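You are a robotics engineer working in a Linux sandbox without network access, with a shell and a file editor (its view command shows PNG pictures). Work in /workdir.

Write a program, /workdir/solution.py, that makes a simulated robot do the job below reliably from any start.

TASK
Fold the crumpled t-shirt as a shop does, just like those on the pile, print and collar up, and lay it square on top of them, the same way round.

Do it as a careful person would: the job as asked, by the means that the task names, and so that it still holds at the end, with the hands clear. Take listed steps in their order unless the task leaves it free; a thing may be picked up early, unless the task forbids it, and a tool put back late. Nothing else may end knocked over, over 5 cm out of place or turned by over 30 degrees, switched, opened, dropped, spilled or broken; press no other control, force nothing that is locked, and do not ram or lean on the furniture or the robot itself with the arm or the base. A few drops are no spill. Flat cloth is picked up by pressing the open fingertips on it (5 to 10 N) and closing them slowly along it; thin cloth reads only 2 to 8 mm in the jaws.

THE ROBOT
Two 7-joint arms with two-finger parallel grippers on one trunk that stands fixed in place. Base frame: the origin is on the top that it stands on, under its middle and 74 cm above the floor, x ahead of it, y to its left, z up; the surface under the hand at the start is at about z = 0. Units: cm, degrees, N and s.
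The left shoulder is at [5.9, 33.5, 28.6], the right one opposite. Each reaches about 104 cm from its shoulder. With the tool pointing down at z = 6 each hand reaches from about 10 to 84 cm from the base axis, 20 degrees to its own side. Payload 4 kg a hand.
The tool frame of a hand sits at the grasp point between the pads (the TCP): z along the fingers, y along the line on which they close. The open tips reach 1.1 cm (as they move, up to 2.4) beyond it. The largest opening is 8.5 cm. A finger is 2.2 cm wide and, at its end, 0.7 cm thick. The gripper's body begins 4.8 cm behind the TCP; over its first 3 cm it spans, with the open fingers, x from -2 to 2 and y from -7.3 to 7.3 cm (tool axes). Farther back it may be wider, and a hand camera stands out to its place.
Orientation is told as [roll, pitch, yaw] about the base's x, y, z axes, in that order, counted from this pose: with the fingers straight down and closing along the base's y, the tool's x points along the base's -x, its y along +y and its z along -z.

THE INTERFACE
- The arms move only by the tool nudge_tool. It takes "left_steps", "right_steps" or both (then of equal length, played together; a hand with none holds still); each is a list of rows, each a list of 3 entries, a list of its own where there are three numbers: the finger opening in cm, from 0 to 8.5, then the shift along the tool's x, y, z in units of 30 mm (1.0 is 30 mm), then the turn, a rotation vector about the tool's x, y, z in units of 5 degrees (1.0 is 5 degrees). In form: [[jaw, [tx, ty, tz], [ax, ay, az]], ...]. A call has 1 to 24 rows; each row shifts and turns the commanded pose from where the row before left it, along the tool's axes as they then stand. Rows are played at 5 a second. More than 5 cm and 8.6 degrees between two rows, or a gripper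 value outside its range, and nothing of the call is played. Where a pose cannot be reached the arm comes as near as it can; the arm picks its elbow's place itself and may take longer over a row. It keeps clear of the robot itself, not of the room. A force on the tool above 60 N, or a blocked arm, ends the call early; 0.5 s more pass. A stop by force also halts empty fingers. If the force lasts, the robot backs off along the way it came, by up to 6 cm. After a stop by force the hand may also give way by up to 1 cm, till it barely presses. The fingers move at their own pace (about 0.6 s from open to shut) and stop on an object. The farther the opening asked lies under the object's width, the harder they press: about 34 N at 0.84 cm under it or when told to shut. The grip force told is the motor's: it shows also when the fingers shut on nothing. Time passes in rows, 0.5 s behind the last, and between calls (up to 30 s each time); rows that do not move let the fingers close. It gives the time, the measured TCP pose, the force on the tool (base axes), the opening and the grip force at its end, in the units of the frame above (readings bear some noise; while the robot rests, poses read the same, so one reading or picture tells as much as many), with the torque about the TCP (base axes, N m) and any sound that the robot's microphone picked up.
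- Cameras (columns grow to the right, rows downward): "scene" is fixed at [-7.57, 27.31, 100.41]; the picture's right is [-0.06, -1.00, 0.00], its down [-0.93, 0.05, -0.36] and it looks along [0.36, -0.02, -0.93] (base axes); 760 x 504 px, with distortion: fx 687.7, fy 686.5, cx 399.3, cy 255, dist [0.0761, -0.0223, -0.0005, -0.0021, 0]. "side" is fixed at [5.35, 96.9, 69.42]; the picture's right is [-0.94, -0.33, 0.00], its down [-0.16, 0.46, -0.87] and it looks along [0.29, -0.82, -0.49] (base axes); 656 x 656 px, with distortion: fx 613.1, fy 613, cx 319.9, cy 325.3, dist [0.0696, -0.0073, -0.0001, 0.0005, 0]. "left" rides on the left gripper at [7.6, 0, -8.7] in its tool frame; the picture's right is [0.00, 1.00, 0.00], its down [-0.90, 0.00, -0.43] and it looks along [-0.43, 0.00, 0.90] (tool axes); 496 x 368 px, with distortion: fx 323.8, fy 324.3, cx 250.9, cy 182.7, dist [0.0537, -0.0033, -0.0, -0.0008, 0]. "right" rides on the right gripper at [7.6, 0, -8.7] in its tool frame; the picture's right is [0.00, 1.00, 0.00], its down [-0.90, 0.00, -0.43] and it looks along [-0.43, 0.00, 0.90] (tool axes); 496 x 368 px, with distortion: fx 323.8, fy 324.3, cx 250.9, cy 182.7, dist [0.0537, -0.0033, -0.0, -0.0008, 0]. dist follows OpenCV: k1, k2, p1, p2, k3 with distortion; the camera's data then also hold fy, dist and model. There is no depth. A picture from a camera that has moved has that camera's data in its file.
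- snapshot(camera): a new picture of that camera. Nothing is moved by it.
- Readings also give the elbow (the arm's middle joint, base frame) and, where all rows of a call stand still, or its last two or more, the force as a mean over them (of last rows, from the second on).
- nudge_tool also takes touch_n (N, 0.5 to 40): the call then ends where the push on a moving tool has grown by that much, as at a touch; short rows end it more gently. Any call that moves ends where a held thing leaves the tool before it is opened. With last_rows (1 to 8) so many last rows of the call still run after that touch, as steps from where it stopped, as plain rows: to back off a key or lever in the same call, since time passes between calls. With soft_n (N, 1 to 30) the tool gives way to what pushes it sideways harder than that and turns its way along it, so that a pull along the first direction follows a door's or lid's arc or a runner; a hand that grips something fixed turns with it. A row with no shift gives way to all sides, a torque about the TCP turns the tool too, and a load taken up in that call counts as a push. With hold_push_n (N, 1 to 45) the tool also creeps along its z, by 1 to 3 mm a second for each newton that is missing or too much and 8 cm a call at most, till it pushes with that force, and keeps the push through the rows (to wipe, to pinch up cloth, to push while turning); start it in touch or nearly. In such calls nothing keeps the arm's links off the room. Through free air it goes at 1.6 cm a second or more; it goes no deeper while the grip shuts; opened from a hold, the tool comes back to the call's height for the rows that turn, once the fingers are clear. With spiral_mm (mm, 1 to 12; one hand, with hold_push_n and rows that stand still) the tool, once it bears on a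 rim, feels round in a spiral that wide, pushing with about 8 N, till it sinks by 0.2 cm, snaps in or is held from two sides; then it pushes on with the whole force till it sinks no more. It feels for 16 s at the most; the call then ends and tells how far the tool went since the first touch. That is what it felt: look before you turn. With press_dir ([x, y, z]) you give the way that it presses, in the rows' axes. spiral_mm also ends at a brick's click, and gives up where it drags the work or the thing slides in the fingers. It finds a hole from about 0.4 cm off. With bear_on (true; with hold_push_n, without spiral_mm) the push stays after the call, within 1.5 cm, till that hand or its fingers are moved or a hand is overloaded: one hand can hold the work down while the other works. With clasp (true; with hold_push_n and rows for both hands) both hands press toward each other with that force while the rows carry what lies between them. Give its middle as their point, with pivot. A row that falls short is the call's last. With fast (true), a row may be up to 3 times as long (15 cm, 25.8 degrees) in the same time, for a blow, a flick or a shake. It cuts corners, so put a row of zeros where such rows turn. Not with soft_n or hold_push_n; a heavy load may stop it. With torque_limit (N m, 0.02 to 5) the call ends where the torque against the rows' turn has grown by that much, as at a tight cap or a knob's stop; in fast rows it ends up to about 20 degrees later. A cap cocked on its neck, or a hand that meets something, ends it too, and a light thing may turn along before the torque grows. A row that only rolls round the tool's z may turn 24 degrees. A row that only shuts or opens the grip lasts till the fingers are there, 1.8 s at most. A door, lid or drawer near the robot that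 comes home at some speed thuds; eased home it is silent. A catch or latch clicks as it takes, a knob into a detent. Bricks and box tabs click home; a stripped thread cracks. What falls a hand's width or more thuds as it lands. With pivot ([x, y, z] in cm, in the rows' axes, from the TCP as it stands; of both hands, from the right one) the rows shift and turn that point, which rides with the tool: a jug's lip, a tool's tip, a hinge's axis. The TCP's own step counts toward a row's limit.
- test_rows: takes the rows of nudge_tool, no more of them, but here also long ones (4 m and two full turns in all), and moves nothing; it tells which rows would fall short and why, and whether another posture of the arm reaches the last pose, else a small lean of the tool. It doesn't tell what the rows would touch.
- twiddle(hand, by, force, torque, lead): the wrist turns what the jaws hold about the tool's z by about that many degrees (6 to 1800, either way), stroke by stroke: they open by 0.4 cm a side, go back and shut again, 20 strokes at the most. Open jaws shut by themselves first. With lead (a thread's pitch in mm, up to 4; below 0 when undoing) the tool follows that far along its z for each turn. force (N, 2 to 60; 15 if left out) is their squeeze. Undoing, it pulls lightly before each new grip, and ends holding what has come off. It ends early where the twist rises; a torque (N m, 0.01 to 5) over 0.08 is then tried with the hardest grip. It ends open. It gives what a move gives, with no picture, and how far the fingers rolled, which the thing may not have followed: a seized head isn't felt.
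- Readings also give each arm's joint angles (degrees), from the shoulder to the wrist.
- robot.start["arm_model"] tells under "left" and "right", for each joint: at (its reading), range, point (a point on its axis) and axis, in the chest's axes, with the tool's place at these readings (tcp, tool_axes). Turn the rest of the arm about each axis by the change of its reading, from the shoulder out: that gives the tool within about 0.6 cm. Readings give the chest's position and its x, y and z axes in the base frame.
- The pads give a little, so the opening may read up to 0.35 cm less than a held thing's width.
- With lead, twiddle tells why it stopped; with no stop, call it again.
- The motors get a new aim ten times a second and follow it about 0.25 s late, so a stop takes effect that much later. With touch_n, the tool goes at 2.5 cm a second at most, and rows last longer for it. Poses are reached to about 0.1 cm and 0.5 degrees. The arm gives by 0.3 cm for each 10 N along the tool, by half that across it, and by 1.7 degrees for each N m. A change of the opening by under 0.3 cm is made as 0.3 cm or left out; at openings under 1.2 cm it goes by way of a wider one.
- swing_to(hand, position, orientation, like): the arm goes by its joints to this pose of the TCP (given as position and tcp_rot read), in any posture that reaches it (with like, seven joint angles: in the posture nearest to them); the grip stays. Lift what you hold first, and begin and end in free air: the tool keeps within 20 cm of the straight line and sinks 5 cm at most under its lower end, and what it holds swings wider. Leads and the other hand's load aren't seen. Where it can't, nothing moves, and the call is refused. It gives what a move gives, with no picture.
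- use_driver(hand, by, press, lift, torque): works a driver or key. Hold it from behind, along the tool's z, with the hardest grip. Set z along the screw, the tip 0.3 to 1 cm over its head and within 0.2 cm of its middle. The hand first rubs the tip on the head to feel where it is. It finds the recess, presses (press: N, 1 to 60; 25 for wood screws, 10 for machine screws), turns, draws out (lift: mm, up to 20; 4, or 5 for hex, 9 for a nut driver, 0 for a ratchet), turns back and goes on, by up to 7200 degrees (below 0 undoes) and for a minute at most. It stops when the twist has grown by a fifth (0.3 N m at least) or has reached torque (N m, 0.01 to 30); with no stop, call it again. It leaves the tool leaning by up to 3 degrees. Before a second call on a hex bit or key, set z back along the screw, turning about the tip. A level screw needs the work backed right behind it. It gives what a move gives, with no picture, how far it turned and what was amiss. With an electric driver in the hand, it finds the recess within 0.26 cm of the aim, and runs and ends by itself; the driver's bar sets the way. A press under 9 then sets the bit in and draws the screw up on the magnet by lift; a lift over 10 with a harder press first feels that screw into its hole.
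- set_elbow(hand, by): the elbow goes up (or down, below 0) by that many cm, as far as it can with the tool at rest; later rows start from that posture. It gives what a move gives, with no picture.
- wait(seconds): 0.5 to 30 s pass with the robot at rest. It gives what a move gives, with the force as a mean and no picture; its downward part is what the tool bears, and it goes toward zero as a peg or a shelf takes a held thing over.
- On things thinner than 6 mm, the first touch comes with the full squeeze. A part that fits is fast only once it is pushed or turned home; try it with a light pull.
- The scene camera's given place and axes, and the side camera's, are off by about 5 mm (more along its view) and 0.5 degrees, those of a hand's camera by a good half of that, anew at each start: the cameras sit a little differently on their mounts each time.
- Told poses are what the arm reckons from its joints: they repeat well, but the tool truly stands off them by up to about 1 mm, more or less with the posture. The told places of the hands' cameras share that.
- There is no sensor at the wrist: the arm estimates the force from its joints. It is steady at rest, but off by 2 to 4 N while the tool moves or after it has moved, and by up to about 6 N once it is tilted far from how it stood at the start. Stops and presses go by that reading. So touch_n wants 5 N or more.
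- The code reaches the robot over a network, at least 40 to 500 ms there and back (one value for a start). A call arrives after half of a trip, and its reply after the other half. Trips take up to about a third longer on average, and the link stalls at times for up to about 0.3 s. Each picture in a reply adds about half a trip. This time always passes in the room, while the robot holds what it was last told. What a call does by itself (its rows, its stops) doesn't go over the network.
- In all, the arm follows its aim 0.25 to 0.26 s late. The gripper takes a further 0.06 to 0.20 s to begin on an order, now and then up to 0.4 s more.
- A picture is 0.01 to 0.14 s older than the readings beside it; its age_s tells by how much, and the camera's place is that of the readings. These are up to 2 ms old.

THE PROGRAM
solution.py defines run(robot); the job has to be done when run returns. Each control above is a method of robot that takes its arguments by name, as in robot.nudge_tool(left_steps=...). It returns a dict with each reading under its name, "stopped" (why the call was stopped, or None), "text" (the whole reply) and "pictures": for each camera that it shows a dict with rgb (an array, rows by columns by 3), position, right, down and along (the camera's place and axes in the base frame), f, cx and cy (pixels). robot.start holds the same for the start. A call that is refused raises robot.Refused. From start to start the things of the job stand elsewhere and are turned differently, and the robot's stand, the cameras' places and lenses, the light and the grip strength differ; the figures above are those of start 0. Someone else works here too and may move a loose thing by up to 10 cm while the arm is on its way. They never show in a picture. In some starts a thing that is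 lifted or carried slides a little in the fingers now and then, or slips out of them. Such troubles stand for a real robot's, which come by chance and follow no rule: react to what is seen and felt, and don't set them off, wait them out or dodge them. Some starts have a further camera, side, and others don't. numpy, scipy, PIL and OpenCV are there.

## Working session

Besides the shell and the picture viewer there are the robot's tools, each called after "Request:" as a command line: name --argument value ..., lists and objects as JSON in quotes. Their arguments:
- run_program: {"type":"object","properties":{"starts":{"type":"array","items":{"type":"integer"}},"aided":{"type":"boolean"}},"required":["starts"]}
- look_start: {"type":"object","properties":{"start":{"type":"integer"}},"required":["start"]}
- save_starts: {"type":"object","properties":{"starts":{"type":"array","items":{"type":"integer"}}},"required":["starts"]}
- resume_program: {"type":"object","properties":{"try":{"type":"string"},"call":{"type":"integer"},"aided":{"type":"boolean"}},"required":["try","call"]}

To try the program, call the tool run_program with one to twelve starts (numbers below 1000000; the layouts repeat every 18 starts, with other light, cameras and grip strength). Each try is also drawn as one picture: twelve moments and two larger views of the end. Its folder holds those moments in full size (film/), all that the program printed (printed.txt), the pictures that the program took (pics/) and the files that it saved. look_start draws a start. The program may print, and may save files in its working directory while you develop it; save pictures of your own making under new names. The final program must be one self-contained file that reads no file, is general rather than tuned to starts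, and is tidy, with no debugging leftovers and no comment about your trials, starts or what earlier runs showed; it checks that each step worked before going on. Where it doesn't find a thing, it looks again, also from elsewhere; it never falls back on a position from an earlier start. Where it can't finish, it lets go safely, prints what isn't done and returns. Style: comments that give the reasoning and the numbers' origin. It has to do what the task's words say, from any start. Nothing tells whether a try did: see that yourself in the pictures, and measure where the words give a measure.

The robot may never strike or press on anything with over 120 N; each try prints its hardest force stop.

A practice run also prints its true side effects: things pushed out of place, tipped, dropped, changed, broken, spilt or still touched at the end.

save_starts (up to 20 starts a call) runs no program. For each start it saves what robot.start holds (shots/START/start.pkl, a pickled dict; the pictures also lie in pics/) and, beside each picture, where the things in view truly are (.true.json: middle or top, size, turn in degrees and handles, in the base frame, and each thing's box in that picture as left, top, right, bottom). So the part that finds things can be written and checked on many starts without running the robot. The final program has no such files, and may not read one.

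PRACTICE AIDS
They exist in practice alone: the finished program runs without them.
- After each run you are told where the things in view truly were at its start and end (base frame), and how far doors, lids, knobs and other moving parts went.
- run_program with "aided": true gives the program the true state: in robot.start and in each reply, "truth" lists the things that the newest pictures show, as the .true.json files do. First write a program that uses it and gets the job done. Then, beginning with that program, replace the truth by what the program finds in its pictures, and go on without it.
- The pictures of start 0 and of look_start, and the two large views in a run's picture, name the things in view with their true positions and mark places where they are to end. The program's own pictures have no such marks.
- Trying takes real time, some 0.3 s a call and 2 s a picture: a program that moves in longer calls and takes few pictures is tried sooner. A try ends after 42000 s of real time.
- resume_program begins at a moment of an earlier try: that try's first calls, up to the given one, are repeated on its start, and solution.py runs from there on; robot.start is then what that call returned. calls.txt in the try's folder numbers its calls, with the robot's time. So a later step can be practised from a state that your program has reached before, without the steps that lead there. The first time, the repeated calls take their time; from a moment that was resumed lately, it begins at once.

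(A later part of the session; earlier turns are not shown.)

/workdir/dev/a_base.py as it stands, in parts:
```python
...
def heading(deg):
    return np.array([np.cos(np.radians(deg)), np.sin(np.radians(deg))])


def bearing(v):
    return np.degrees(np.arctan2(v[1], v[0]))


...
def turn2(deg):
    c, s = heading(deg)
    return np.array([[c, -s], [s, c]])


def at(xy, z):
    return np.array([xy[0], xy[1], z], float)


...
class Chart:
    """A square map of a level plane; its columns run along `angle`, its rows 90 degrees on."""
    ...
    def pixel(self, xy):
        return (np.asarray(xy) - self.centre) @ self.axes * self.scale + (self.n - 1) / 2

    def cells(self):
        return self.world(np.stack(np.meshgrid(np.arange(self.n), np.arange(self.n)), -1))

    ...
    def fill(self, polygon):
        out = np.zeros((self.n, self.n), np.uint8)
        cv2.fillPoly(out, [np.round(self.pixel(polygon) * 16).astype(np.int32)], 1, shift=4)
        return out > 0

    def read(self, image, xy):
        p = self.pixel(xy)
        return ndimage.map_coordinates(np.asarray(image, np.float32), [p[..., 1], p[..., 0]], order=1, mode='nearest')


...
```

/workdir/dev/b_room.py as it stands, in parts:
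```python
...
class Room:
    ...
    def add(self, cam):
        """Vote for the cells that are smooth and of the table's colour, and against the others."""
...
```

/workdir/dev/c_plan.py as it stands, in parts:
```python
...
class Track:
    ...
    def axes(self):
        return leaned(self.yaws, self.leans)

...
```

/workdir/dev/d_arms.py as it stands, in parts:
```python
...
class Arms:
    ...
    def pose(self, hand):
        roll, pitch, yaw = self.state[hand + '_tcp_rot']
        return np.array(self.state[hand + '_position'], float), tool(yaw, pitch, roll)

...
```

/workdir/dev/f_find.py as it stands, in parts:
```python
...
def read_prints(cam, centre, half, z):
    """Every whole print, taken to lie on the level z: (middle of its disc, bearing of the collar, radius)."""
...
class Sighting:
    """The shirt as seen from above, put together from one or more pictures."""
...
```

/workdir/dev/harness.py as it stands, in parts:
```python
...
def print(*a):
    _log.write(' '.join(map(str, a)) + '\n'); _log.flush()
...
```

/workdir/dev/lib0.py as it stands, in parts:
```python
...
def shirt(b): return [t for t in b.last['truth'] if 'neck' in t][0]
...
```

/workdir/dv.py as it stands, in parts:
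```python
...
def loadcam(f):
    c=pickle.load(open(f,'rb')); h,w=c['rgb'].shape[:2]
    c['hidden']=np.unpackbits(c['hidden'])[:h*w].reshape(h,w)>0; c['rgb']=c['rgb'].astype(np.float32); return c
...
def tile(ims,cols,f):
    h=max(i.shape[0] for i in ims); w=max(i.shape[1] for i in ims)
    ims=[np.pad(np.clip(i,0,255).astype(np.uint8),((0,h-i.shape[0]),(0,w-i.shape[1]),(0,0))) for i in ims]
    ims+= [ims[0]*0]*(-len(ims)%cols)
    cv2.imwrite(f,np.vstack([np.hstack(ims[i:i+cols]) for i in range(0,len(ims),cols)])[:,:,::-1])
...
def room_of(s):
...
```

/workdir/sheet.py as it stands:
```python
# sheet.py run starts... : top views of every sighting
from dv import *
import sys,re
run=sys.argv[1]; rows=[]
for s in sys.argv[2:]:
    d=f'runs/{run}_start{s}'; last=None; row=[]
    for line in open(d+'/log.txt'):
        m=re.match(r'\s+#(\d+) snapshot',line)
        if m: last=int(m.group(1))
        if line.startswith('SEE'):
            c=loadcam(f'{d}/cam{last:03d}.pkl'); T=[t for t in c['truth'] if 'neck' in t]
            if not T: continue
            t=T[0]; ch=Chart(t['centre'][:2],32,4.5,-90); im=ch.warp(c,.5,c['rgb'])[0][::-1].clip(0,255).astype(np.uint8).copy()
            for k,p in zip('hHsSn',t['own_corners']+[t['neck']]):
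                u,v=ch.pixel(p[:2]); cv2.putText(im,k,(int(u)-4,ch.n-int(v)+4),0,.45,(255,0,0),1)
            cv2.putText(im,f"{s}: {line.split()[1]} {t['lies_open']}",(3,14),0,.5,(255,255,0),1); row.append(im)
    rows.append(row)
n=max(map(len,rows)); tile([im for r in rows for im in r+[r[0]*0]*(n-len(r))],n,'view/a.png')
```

View /workdir/view/a.png

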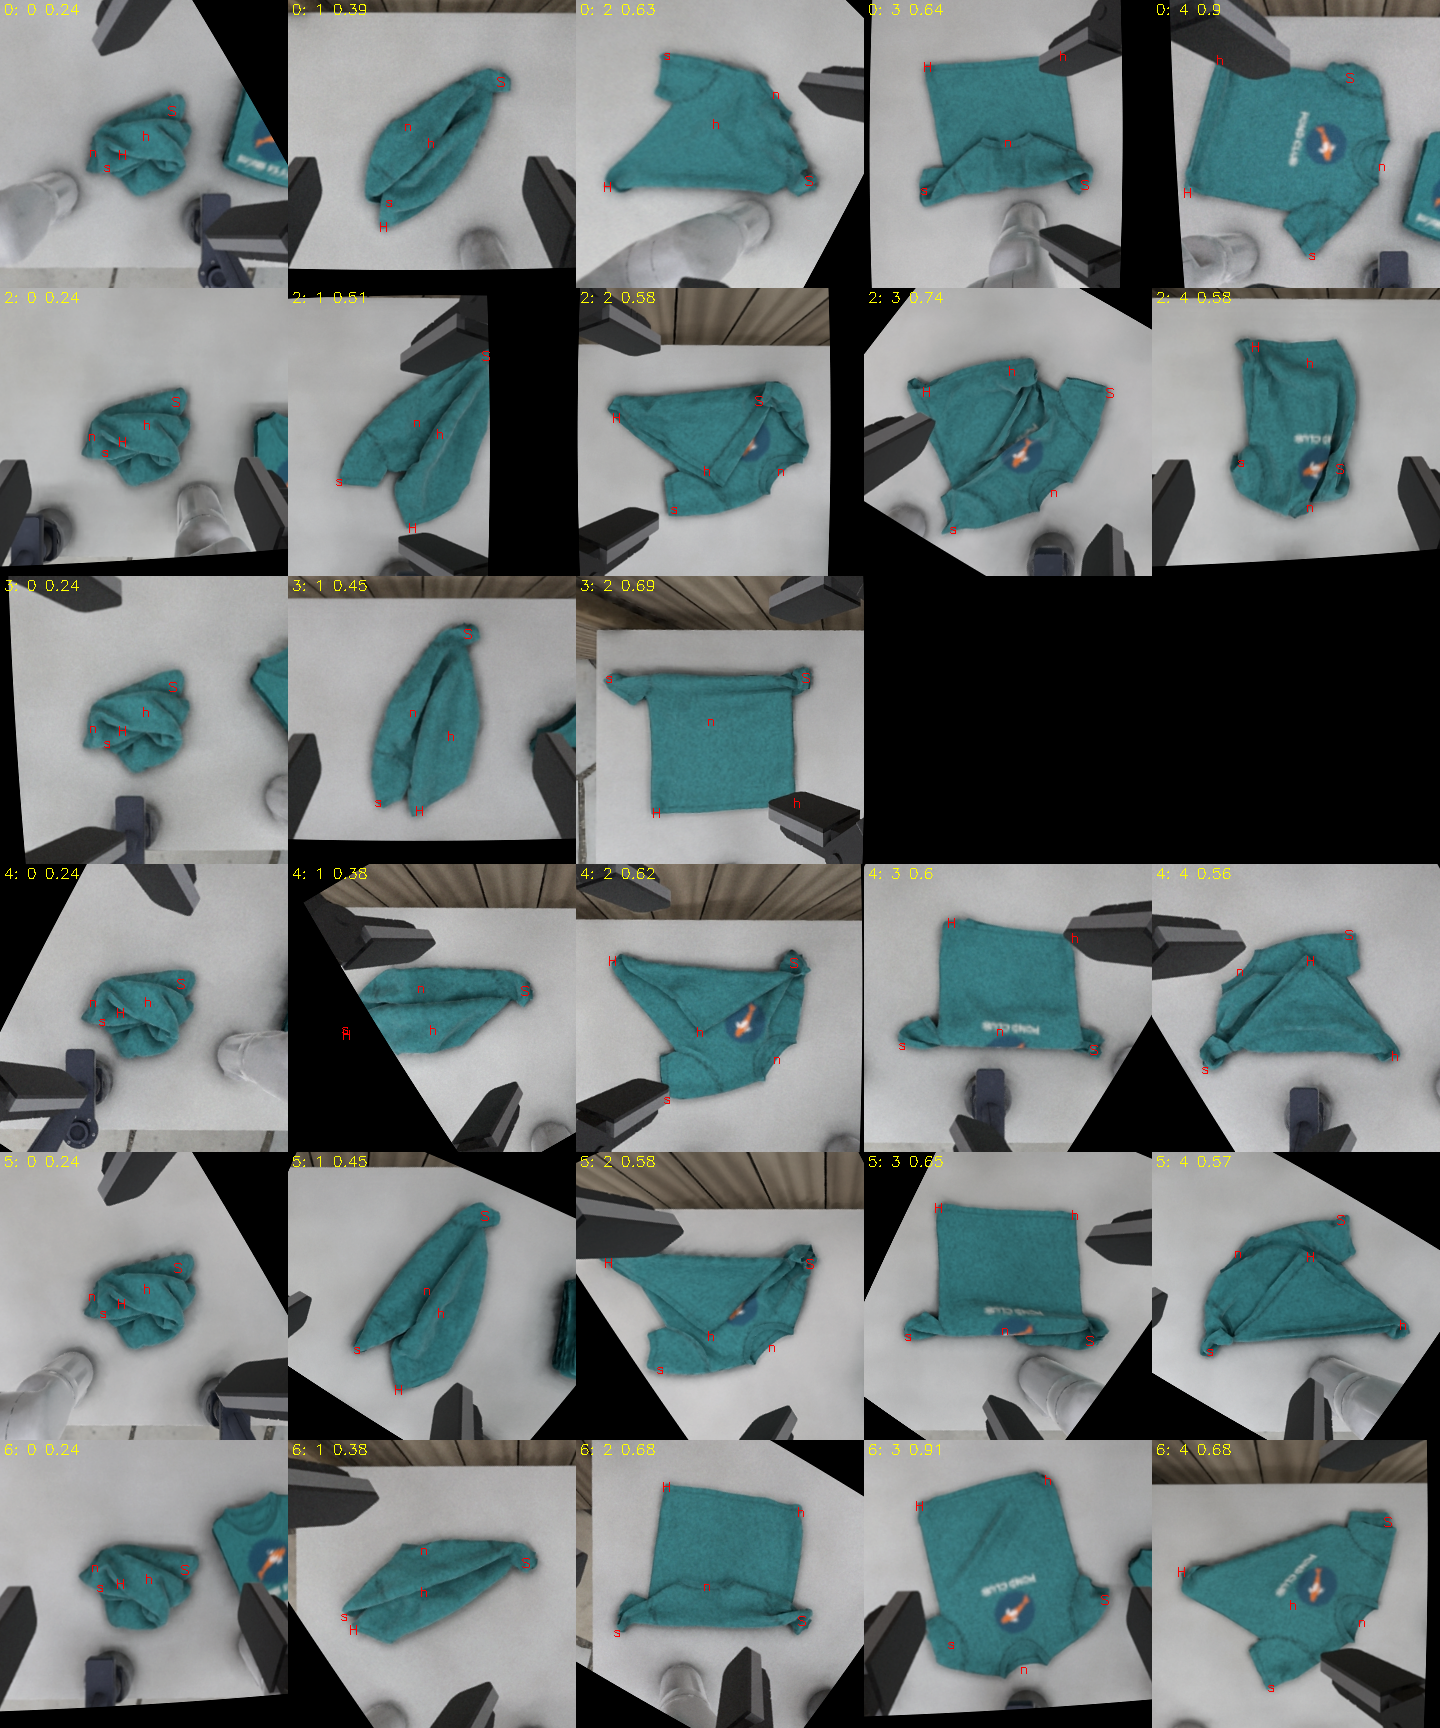

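```bash
cd /workdir && python3 sheet.py 008 7 9 12 15 17 30; grep -B1 -A4 -E "!!" runs/008_start17/log.txt | tail -22 | cut -c1-220; echo; grep -A40 "PAIR 2 3" runs/008_start3/log.txt | cut -c1-200 | head -44
```

```text
   #25 nudge_tool {'right_steps': 4, 'left_steps': 4, 'touch_n': 6} t=92.4 real=1023 stopped in row 4 (right hand): the held thing left the tool; the commanded pose is now the measured one
      !! stopped in row 4 (right hand): the held thing left the tool; the commanded pose is now the measured one
        left [15.04, 61.47, 37.27] [-0.1, -0.2, -120.1] F [-0.7, -0.8, -0.9] gap 0.28 35.3 q [-52, -3, 20, 97, 1, 86, 12]
        right [15.03, 14.48, 37.29] [-0.3, 1.3, -59.7] F [1.3, 0.3, -0.9] gap 0.0 25.4 q [76, 23, -4, 65, 1, 91, 40]
        truth [[17.2, 54.4, 0.2], [16.8, 75.6, 5.5], [15.5, 62.3, 34.8], [19.3, 54.4, 0.1]] [17.7, 66.7, 19.5] 0.15 37.7
   #26 nudge_tool {'right_steps': 19, 'left_steps': 19} t=96.8 real=1097 
--
   #38 nudge_tool {'left_steps': 7, 'right_steps': 7, 'touch_n': 6} t=143.3 real=1597 stopped in row 2 (left hand): the force on the tool changed by as much as was asked; the commanded pose now lies on the row's line, as
      !! stopped in row 2 (left hand): the force on the tool changed by as much as was asked; the commanded pose now lies on the row's line, as far along as the tool got
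        left [57.35, 58.92, 42.01] [11.4, -11.9, -46.3] F [-0.1, -2.3, -1.8] gap 0.32 33.4 q [-18, 28, 27, 53, -23, 89, -96]
        right [56.88, 24.44, 41.4] [18.7, 27.1, -99.1] F [2.6, 4.5, -1.8] gap 0.4 29.8 q [54, 46, 18, 27, -13, 76, 31]
        truth [[53.0, 25.8, 20.7], [56.6, 45.8, 13.0], [55.8, 59.3, 37.0], [55.2, 22.0, 30.1]] [59.6, 41.2, 30.4] 0.15 41.4
   #39 nudge_tool {'left_steps': 19, 'right_steps': 19} t=147.9 real=1684 
      !! right hand out of reach, approached as far as the arm can: row 1 (row 1: joint 4 at its end (1 is at the shoulder); short by 0.7 cm and 3.0 degrees)
        left [57.19, 58.05, 42.08] [11.6, -10.8, -45.7] F [-0.8, -0.7, -1.7] gap 0.32 32.7 q [-57, 37, -66, 53, 34, 91, -128]
        right [57.19, 24.81, 41.66] [19.5, 23.9, -100.9] F [1.1, 4.2, -0.5] gap 0.4 30.2 q [52, 56, 20, 2, -13, 92, 26]
        truth [[53.5, 25.8, 20.8], [56.1, 45.5, 12.6], [55.6, 58.6, 37.0], [55.3, 22.2, 30.4]] [59.6, 40.8, 30.1] 0.15 41.4
Traceback (most recent call last):

PAIR 2 3 [np.True_, np.True_, np.True_, np.True_]
plan 0.2708771215801774 [56. 38.] 0.0 1 strain 0.22755555555555557 1.2404404585313928 4.886364459991455
   #34 swing_to {'hand': 'left', 'like': [43.0, -11.0, 54.0, 84.0, 29.0, 68.0, 41.0]} t=115.8 real=1061 
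        left [45.01, 58.3, 52.88] [-38.2, 11.7, 146.0] F [1.7, 0.7, -1.1] gap 8.51 0.2 q [44, -13, 53, 85, 31, 68, 40]
   #35 swing_to {'hand': 'left', 'like': [-29.0, 38.0, 0.0, 85.0, 0.0, 57.0, 46.0]} t=119.8 real=1064 
        left [51.77, 58.16, 13.73] [-0.1, -0.1, 162.5] F [0.2, -0.7, -1.2] gap 8.51 0.1 q [-28, 38, 1, 85, -1, 57, 47]
   #36 swing_to {'hand': 'right', 'like': [47.0, 63.0, 0.0, 33.0, -0.0, 84.0, -7.0]} t=124.6 real=1067 
        right [52.54, 17.47, 13.82] [0.0, 0.2, -139.0] F [-0.8, 1.7, 0.3] gap 8.51 0.0 q [47, 62, 1, 34, -1, 84, -6]
   #37 nudge_tool {'left_steps': 3, 'right_steps': 3} t=126.2 real=1081 
        left [51.75, 58.19, 3.19] [0.0, 0.2, 162.5] F [0.2, 0.0, -0.9] gap 3.48 0.1 q [-29, 47, 1, 90, -1, 43, 47]
        right [52.54, 17.51, 3.18] [-0.1, -0.2, -139.4] F [-0.1, 0.8, 0.7] gap 3.56 0.2 q [47, 68, 1, 41, -1, 71, -6]
        truth [[25.4, 18.3, 0.4], [23.1, 49.5, 1.1], [53.5, 60.1, 0.2], [53.2, 16.4, 0.3]] [43.6, 37.2, 0.2] 0.7 2.2
   #38 nudge_tool {'left_steps': 7, 'right_steps': 7, 'hold_push_n': 7} t=134.0 real=1289 
        left [51.88, 58.19, 2.76] [0.1, 0.5, 162.2] F [0.1, -1.5, 7.2] gap 0.33 18.7 q [-29, 48, 0, 90, -1, 42, 48]
        right [52.72, 17.63, 2.95] [-0.1, 0.4, -139.4] F [-0.4, 1.1, 7.6] gap 0.84 6.1 q [47, 68, 0, 41, -1, 70, -6]
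        truth [[26.1, 17.8, 0.5], [23.5, 49.1, 1.1], [53.1, 58.8, 0.1], [52.7, 17.4, 0.2]] [44.4, 37.2, 0.2] 0.69 2.4
   #39 nudge_tool {'left_steps': 14, 'right_steps': 14} t=137.8 real=1376 
        left [14.15, 58.45, 42.11] [5.9, 5.4, 135.4] F [0.7, 0.0, -1.1] gap 0.33 18.0 q [-60, -1, 14, 87, -2, 102, 119]
        right [14.09, 17.86, 42.06] [0.1, -0.5, -134.9] F [0.4, 2.2, -1.0] gap 0.79 4.3 q [79, 31, -4, 44, 2, 106, -37]
        truth [[12.3, 18.2, 13.4], [13.1, 48.5, 10.5], [15.4, 58.1, 39.2], [14.1, 17.6, 39.1]] [15.0, 36.4, 29.7] 0.15 41.5
   #40 nudge_tool {'left_steps': 4, 'right_steps': 4, 'touch_n': 6} t=139.4 real=1412 stopped in row 3 (right hand): the held thing left the tool; the commanded pose is now the measured one
      !! stopped in row 3 (right hand): the held thing left the tool; the commanded pose is now the measured one
        left [14.1, 61.39, 42.25] [3.3, 2.6, 135.4] F [-1.0, 0.3, -2.5] gap 0.29 18.6 q [-60, 0, 15, 85, -1, 99, 120]
        right [14.07, 14.87, 42.12] [0.0, -0.5, -134.9] F [-1.1, 1.6, -0.7] gap 0.0 19.3 q [78, 25, -4, 53, 1, 102, -36]
        truth [[9.8, 82.1, -4.6], [6.5, 78.7, 13.0], [15.2, 61.3, 39.1], [15.9, 60.2, 0.1]] [22.7, 67.7, 19.7] 0.16 41.0
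   #41 nudge_tool {'left_steps': 19, 'right_steps': 19} t=143.8 real=1486 
        left [55.78, 60.15, 3.8] [-5.6, 5.4, 134.8] F [-0.3, 0.8, 0.3] gap 0.33 18.4 q [-32, 48, -3, 88, -3, 38, 78]
        right [55.74, 15.86, 3.86] [5.7, 5.6, -134.7] F [0.3, 0.3, -0.9] gap 0.0 19.3 q [48, 64, 2, 49, 5, 62, -4]
        truth [[61.3, 64.2, -43.7], [65.4, 64.5, -27.2], [57.1, 60.2, 1.0], [63.2, 69.4, -36.6]] [49.7, 65.3, -14.3] 0.1 2.5
   #42 nudge_tool {'left_steps': 3, 'right_steps': 3} t=145.4 real=1514 
        left [55.63, 60.19, 3.74] [-5.6, 5.5, 134.8] F [0.5, -0.2, 0.3] gap 2.99 0.0 q [-33, 48, -3, 88, -3, 37, 78]
        right [55.71, 15.85, 3.79] [5.8, 5.6, -134.7] F [-0.6, 0.3, 0.0] gap 2.99 0.0 q [48, 64, 2, 49, 5, 61, -4]
        truth [[52.0, 57.7, -72.9], [59.9, 69.7, -73.8], [37.4, 67.9, -73.7], [56.1, 59.9, -73.9]] [46.6, 64.5, -73.0] 0.2 -64.6
   #43 nudge_tool {'left_steps': 3, 'right_steps': 3} t=147.3 real=1531 
        left [56.67, 60.13, 13.26] [-5.6, 5.5, 134.8] F [0.2, -0.3, -1.3] gap 2.99 0.1 q [-32, 40, -3, 82, -2, 51, 76]
        right [56.65, 15.83, 13.27] [5.8, 5.6, -134.7] F [0.4, 0.6, 0.3] gap 2.99 0.2 q [47, 60, 1, 40, 5, 74, -2]
        truth [[51.9, 57.7, -72.7], [59.9, 69.7, -73.8], [37.4, 67.9, -73.7], [56.1, 59.9, -73.9]] [46.6, 64.5, -73.0] 0.2 -64.6
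   #44 nudge_tool {'left_steps': 1, 'right_steps': 1} t=149.4 real=1532 
        left [56.65, 60.17, 13.24] [-5.6, 5.5, 134.8] F [-0.1, 0.0, -1.4] gap 8.51 0.1 q [-32, 40, -3, 82, -2, 51, 76]
        right [56.64, 15.8, 13.27] [5.8, 5.5, -134.7] F [0.2, 0.2, 0.2] gap 8.51 0.1 q [47, 60, 1, 40, 5, 74, -2]
        truth [[51.9, 57.7, -72.7], [59.9, 69.7, -73.8], [37.4, 67.9, -73.7], [56.1, 59.9, -73.9]] [46.6, 64.5, -73.0] 0.2 -64.6
```

View /workdir/view/a.png

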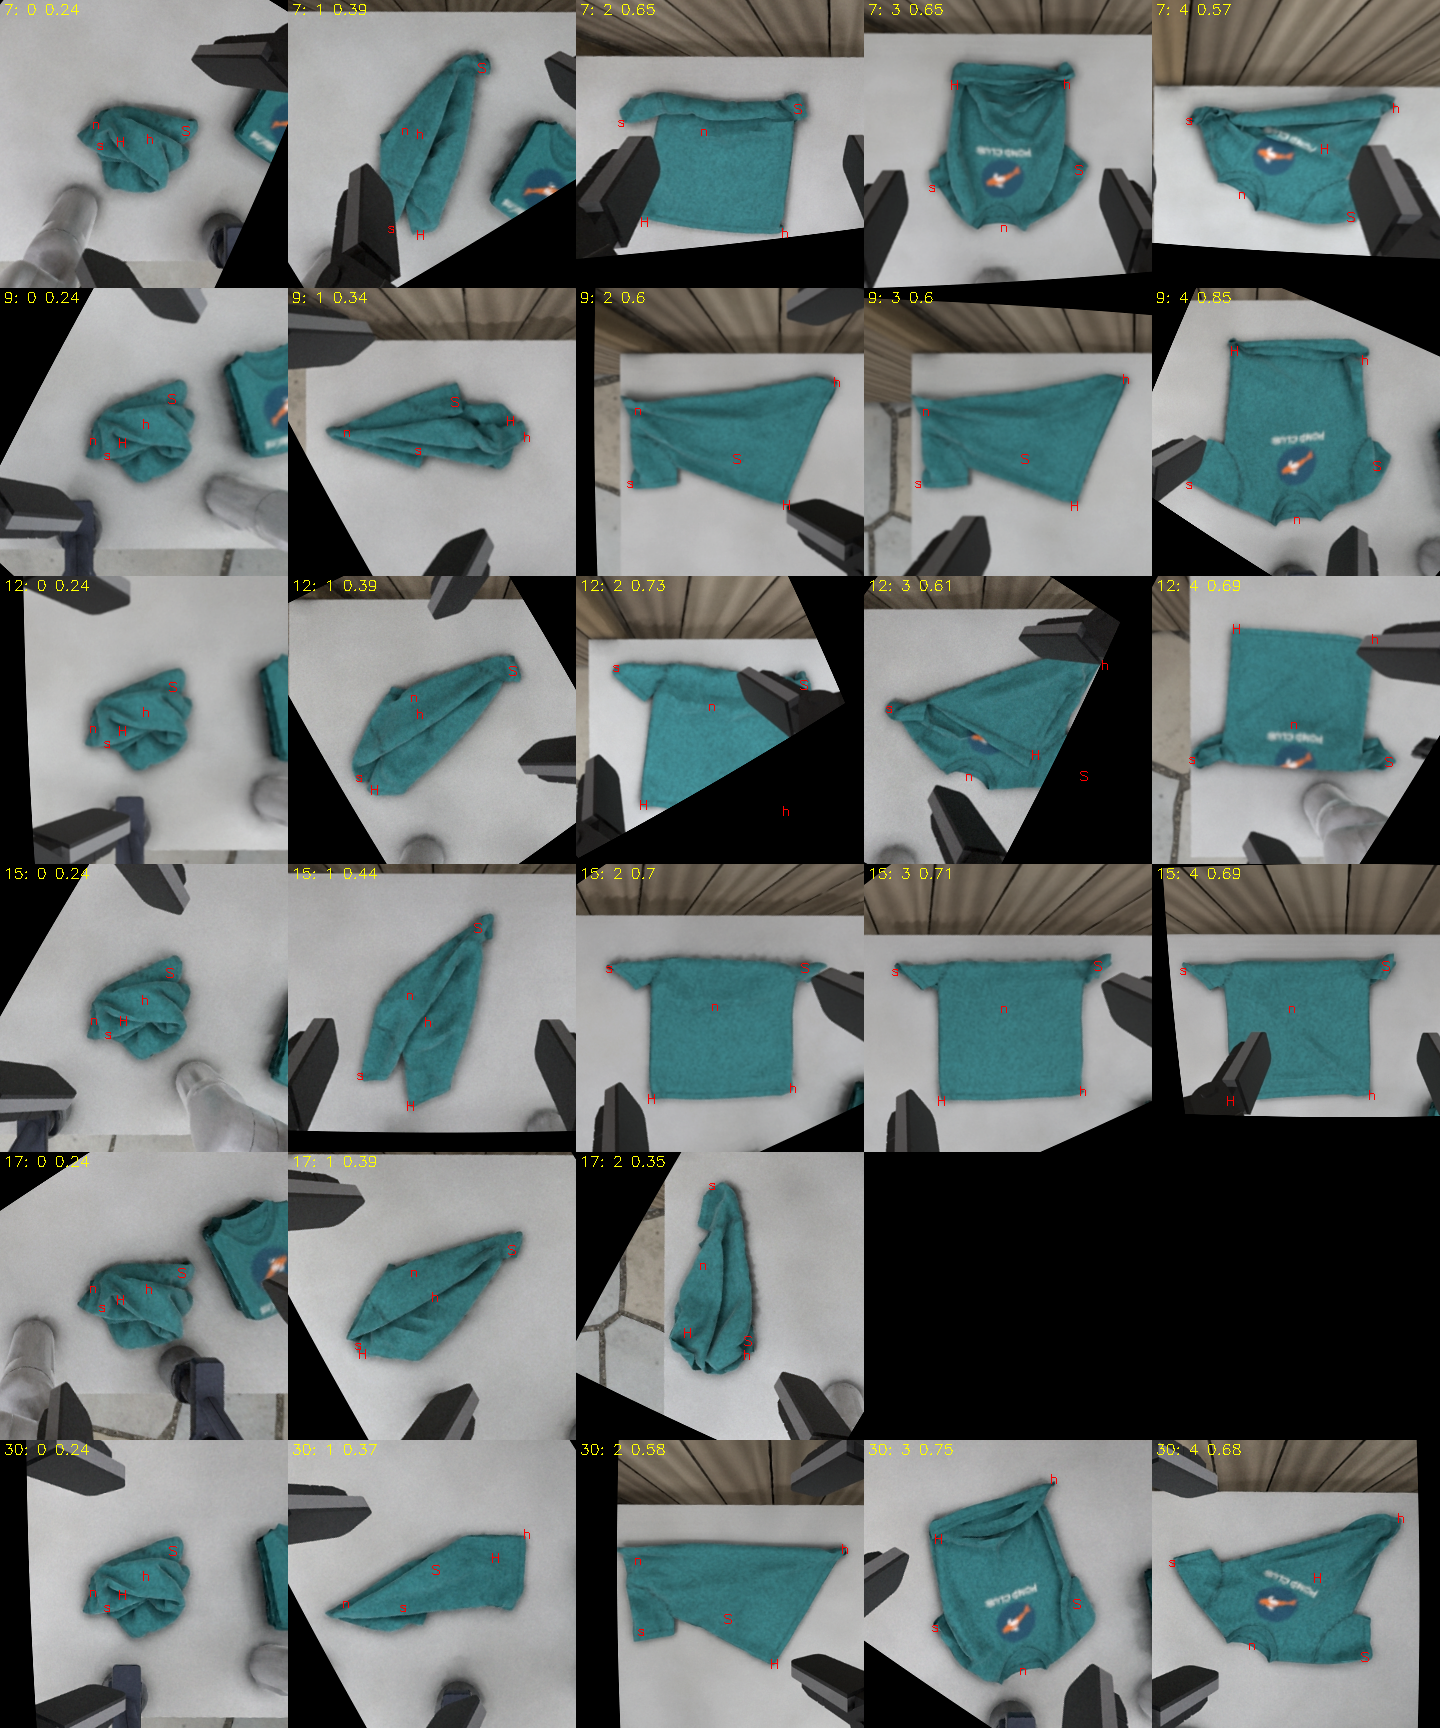

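```bash
cd /workdir
for s in 0 2 3 4 5 6 7 9 12 15 17 30; do echo -n "$s: "; grep -A2 "hold_push_n" runs/008_start$s/log.txt | grep -oE "\[[-0-9.]+, [-0-9.]+, [0-9.]+\] \[|gap [0-9.]+ [0-9.]+" | sed -E 's/\[.*, ([0-9.]+)\] \[/z\1/; s/gap //' | tr '\n' ' '; echo; done
cat > t_t1.py <<'E'
from dv import *
import re
def sees(run,s):
    d=f'runs/{run}_start{s}'; out=[]; cur=[]
    for line in open(d+'/log.txt'):
        m=re.match(r'\s+#(\d+) snapshot',line)
        if m: cur.append(f'{d}/cam{int(m.group(1)):03d}.pkl')
        if line.startswith('SEE'): out.append(cur); cur=[]
    return out
if __name__=='__main__':
  ims=[]
  for s,k in((0,4),(6,3),(9,4),(2,3),(30,4),(6,4)):
    cams=[loadcam(f) for f in sees('008',s)[k]]; t=[t for t in cams[-1]['truth'] if 'neck' in t][0]
    c=np.array(t['own_corners'])[:,:2]; n=np.array(t['neck'][:2]); room,_=room_of(s%18)
    S=Sighting(room,cams,np.array(t['centre'][:2]))
    pr=read_prints(cams[0],n,30,.5); a=pr[0][1] if pr else bearing(n-c[:2].mean(0))
    ch=Chart(n-22*heading(a),28,10,a-90); xy=ch.cells()
    im=np.dstack([S.chart.read(S.rgb[...,i],xy) for i in range(3)])[::-1].clip(0,255).astype(np.uint8).copy()
    for g in range(-25,26,5):
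        p=int(ch.n/2+g*10); cv2.line(im,(p,0),(p,ch.n),(255,255,0) if g==0 else (200,200,255),1)
    for g in range(0,46,5):
        p=int(ch.n/2-220+g*10); cv2.line(im,(0,p),(ch.n,p),(255,255,0) if g==0 else (200,200,255),1)
    print(s,k,np.round((c-n)@turn2(a-90),1).tolist(),[np.round((p[0]-n)@turn2(a-90),1) for p in pr]); ims.append(im)
  tile(ims,3,'view/a.png')
E
python3 t_t1.py
```

```text
0: z2.88 0.84 5.8 z2.87 0.37 34.0 z2.97 0.68 27.2 z2.65 0.15 19.0 z2.77 0.65 27.0 z2.66 0.37 21.1 z2.74 0.19 12.7 
2: z2.81 0.64 22.4 z2.71 0.2 16.4 z2.73 0.84 6.8 z2.64 0.2 24.1 z2.66 0.28 29.4 z2.79 0.76 4.7 z2.87 0.2 25.5 
3: z2.85 0.64 22.0 z2.71 0.29 15.5 z3.0 0.64 19.4 z2.76 0.33 18.7 z2.95 0.84 6.1 
4: z2.88 0.65 16.7 z3.03 0.53 15.5 z2.8 0.83 3.1 z2.74 0.36 19.7 z2.99 0.71 16.1 z2.76 0.32 18.9 z2.72 0.24 20.0 
5: z2.78 0.72 7.1 z2.74 0.3 29.5 z2.84 0.8 10.1 z2.81 0.46 35.3 z2.7 0.8 5.0 z2.95 0.72 4.0 z2.54 0.23 29.2 
6: z2.85 0.68 6.0 z2.95 0.44 39.9 z2.99 0.76 4.9 z2.67 0.32 39.9 z2.63 0.32 28.6 z2.64 0.32 41.8 z2.87 0.32 41.3 
7: z2.72 0.84 4.8 z2.87 0.68 3.0 z2.77 0.68 16.2 z2.82 0.32 20.7 z2.54 0.2 22.9 z3.19 0.6 17.1 z2.84 0.88 9.1 
9: z2.8 0.72 3.8 z2.57 0.4 21.4 z2.8 0.76 3.3 z2.65 0.0 9.1 z2.67 0.36 23.4 z2.75 0.2 22.8 z2.75 0.36 18.3 
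12: z2.89 0.88 5.5 z2.73 0.36 22.8 z2.94 0.84 6.0 z2.82 0.32 17.5 z2.71 0.2 22.3 z2.98 0.84 3.4 z2.75 0.2 16.5 
15: z2.75 0.64 18.1 z2.78 0.32 24.4 z2.62 0.87 4.1 z2.48 0.81 2.5 z2.85 0.72 18.9 z2.55 0.0 10.0 z2.8 0.35 15.8 
17: z2.81 0.8 9.1 z2.57 0.32 34.6 z2.82 0.8 5.5 z2.79 0.32 33.3 z3.22 0.88 6.7 
30: z2.7 0.64 2.5 z2.77 0.72 1.9 z2.64 0.36 20.9 z2.63 0.24 18.1 z2.57 0.48 17.2 z2.79 0.6 3.7 z2.62 0.52 15.5 
0 4 [[-14.7, -40.4], [15.6, -40.8], [22.8, -10.4], [-17.3, -11.3]] [array([ -1.4, -13. ])]
6 3 [[-15.4, -39.4], [13.7, -40.8], [14.1, -9.3], [-21.3, -10.6]] [array([ -0.9, -11.6])]
9 4 [[-18.7, -33.6], [10.1, -38.7], [22.8, -10.3], [-18.8, -9.9]] [array([ -1.3, -11.7])]
2 3 [[-9.0, -27.0], [9.0, -34.8], [22.7, -7.0], [-23.3, -9.8]] []
30 4 [[-20.9, -38.2], [-8.2, -19.1], [23.0, -11.0], [-24.5, -6.6]] [array([ -1.1, -10.9])]
6 4 [[7.2, -14.1], [18.0, -37.6], [24.0, -5.8], [-20.6, -10.3]] [array([ -0.1, -12.8])]
```

View /workdir/view/a.png

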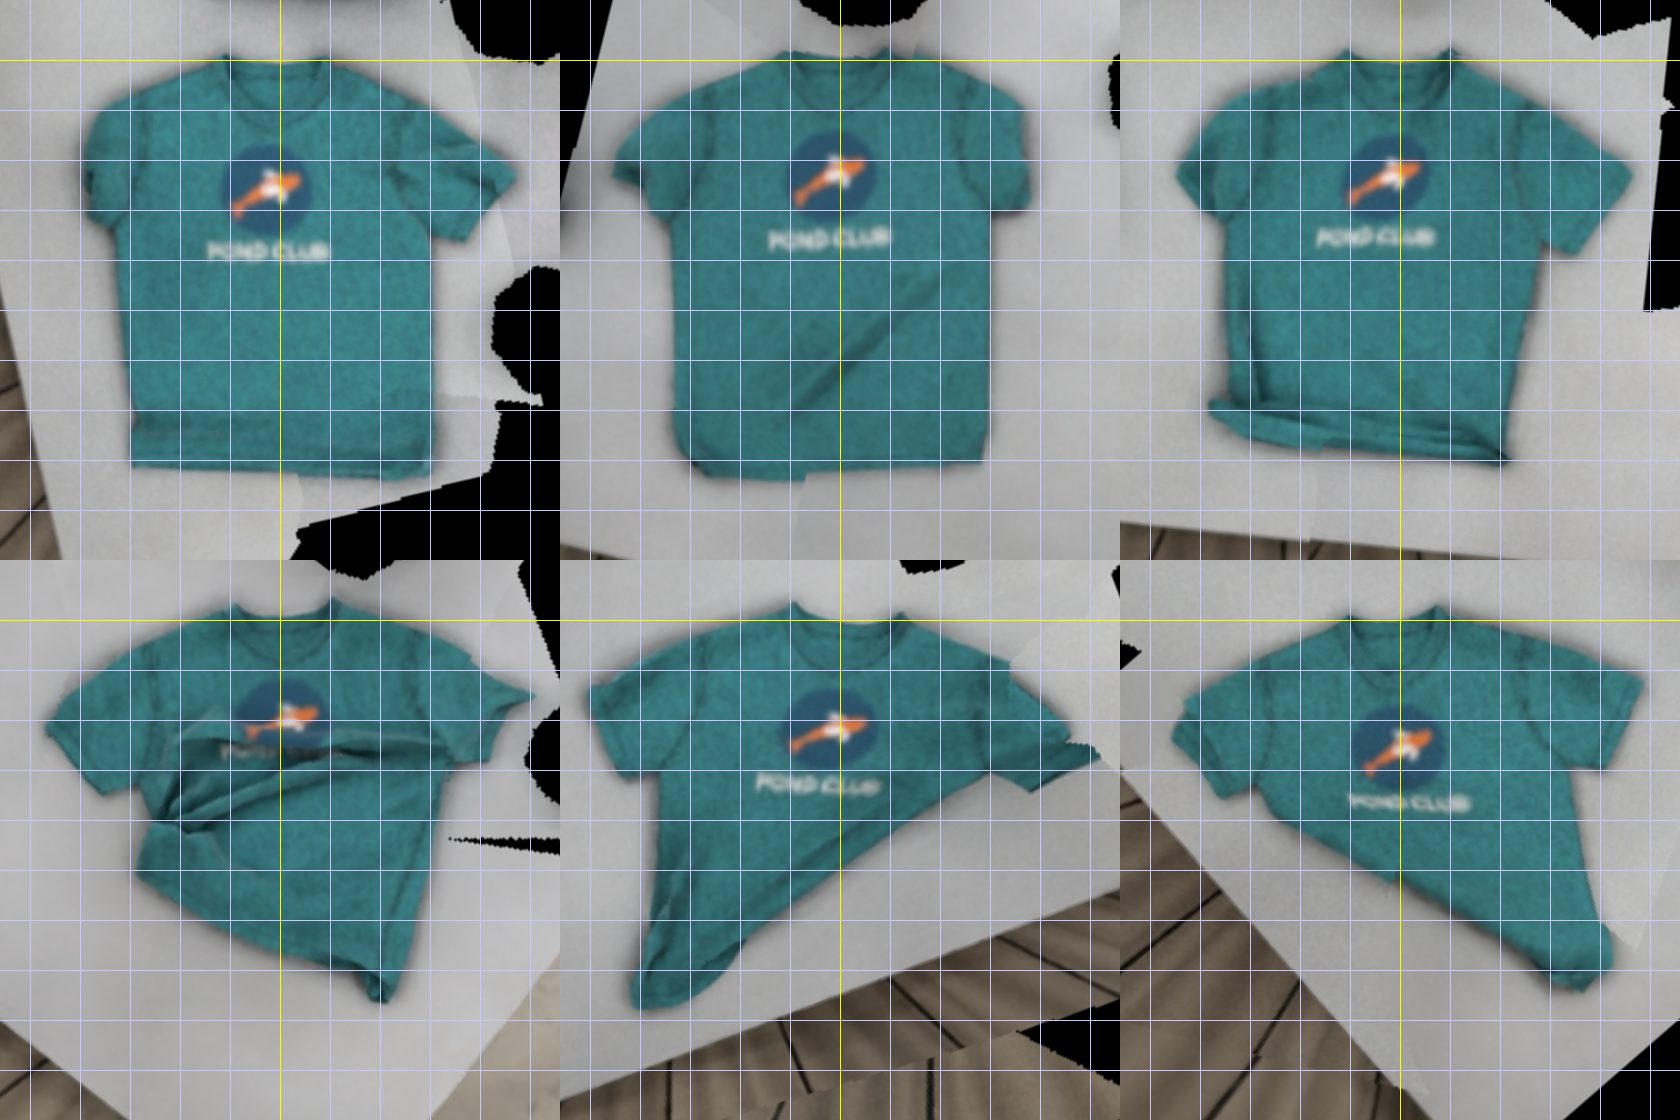

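```bash
cd /workdir && cat >> dev/f_find.py <<'E'


# The right half of the flat shirt, measured from above: x across, y toward the collar, 0 at the neck's middle.
HALF = np.array([(0, 0), (3.5, 0.2), (5.2, 1.0), (13.5, -2.8), (24.2, -10), (19, -18), (15.8, -16.6), (15.8, -41.2)])
PATTERN = np.vstack([HALF, HALF[:0:-1] * (-1, 1)])
HALF_WIDTH, LENGTH = 15.8, 41.2


class Fit:
    """The pattern laid over a sighting so that as much of their outlines agree as can. Folds only take cloth
    away from the pattern, so outline that falls inside it costs nothing and outline outside it does."""
    sheet = Chart((0, -20), 60, 4)
    inside = sheet.fill(PATTERN)
    distance = (ndimage.distance_transform_edt(~inside) - ndimage.distance_transform_edt(inside)) / sheet.scale

    def __init__(self, shirt):
        self.shirt, edge = shirt, shirt.outline[::3]
        grid, trials = Chart(shirt.centre, 50, 1), []
        drawn = np.zeros((grid.n, grid.n), np.float32)
        np.add.at(drawn, tuple(np.clip(np.round(grid.pixel(edge)), 0, grid.n - 1).astype(int).T[::-1]), 1)
        wide, offsets = self.merit(self.distance, 1.4), Chart((0, 0), 68, 1).cells()
        for angle in range(0, 360, 6):
            scores = cv2.matchTemplate(self.sheet.read(wide, offsets @ turn2(angle) + (0, -20)), drawn, cv2.TM_CCORR)
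            row, column = np.unravel_index(scores.argmax(), scores.shape)
            middle = shirt.centre - (np.array([column, row]) - (len(scores) - 1) / 2)
            trials.append((scores.max(), *(middle + 20 * heading(angle + 90)), angle))

        def loss(pose):
            return -self.merit(self.sheet.read(self.distance, (edge - pose[:2]) @ turn2(pose[2])), 0.9).sum()

        starts = [np.array(t[1:]) for t in sorted(trials, reverse=True)[:5]]
        best = min((minimize(loss, p, method='Nelder-Mead', options=dict(initial_simplex=p + np.eye(4, 3) * (1, 1, 3), xatol=.05, fatol=.05))
                    for p in starts), key=lambda r: r.fun)
        self.neck, self.collar, self.axes = best.x[:2], best.x[2] + 90, turn2(best.x[2])

    @staticmethod
    def merit(distance, width):
        return np.exp(-(distance / width) ** 2 / 2) - 0.35 * np.clip(distance - 1, 0, 5)

    def world(self, xy):
        return self.neck + np.asarray(xy, float) @ self.axes.T

    def local(self, xy):
        return (xy - self.neck) @ self.axes

    def shown(self, *corners, within=1.5):
        """The part of this run of the pattern's outline that the sighting's outline follows."""
        points = self.world(np.vstack([np.linspace(a, b, 2 + int(np.linalg.norm(np.subtract(a, b)))) for a, b in zip(corners, corners[1:])]))
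        return (np.linalg.norm(points[:, None] - self.shirt.outline, axis=-1).min(1) < within).mean()
E
cat > t_f1.py <<'E'
from dv import *
from t_t1 import sees
import sys
run=sys.argv[1]; ims=[]
for s in map(int,sys.argv[2:]):
    room,_=room_of(s%18)
    for k,fs in enumerate(sees(run,s)):
        if k<2: continue
        cams=[loadcam(f) for f in fs]; t=[t for t in cams[-1]['truth'] if 'neck' in t]
        if not t: continue
        t=t[0]; S=Sighting(room,cams,np.array(t['centre'][:2])); t0=time.time(); F=Fit(S)
        ch=Chart(S.centre,34,3.6,-90); xy=ch.cells()
        im=np.dstack([S.chart.read(S.rgb[...,i],xy) for i in range(3)]).clip(0,255).astype(np.uint8).copy()
        cv2.polylines(im,[ch.pixel(F.world(PATTERN)).round().astype(np.int32)],True,(255,0,0),1); im=im[::-1].copy()
        v=[F.shown((-15.8,-41.2),(15.8,-41.2)),F.shown((15.8,-18),(15.8,-41)),F.shown((-15.8,-18),(-15.8,-41)),F.shown(*PATTERN[[-5,-4,-3,-2,-1,0,1,2,3][2:]])]
        cv2.putText(im,f"{s}:{k} "+' '.join('%.2f'%x for x in v),(3,14),0,.45,(255,255,0),1); ims.append(im)
print(time.time()-t0)
tile(ims,7,'view/a.png')
E
python3 t_f1.py 008 0 2 3 4 5 6 7 9 12 15 17 30
```

```text
0.12588191032409668
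```

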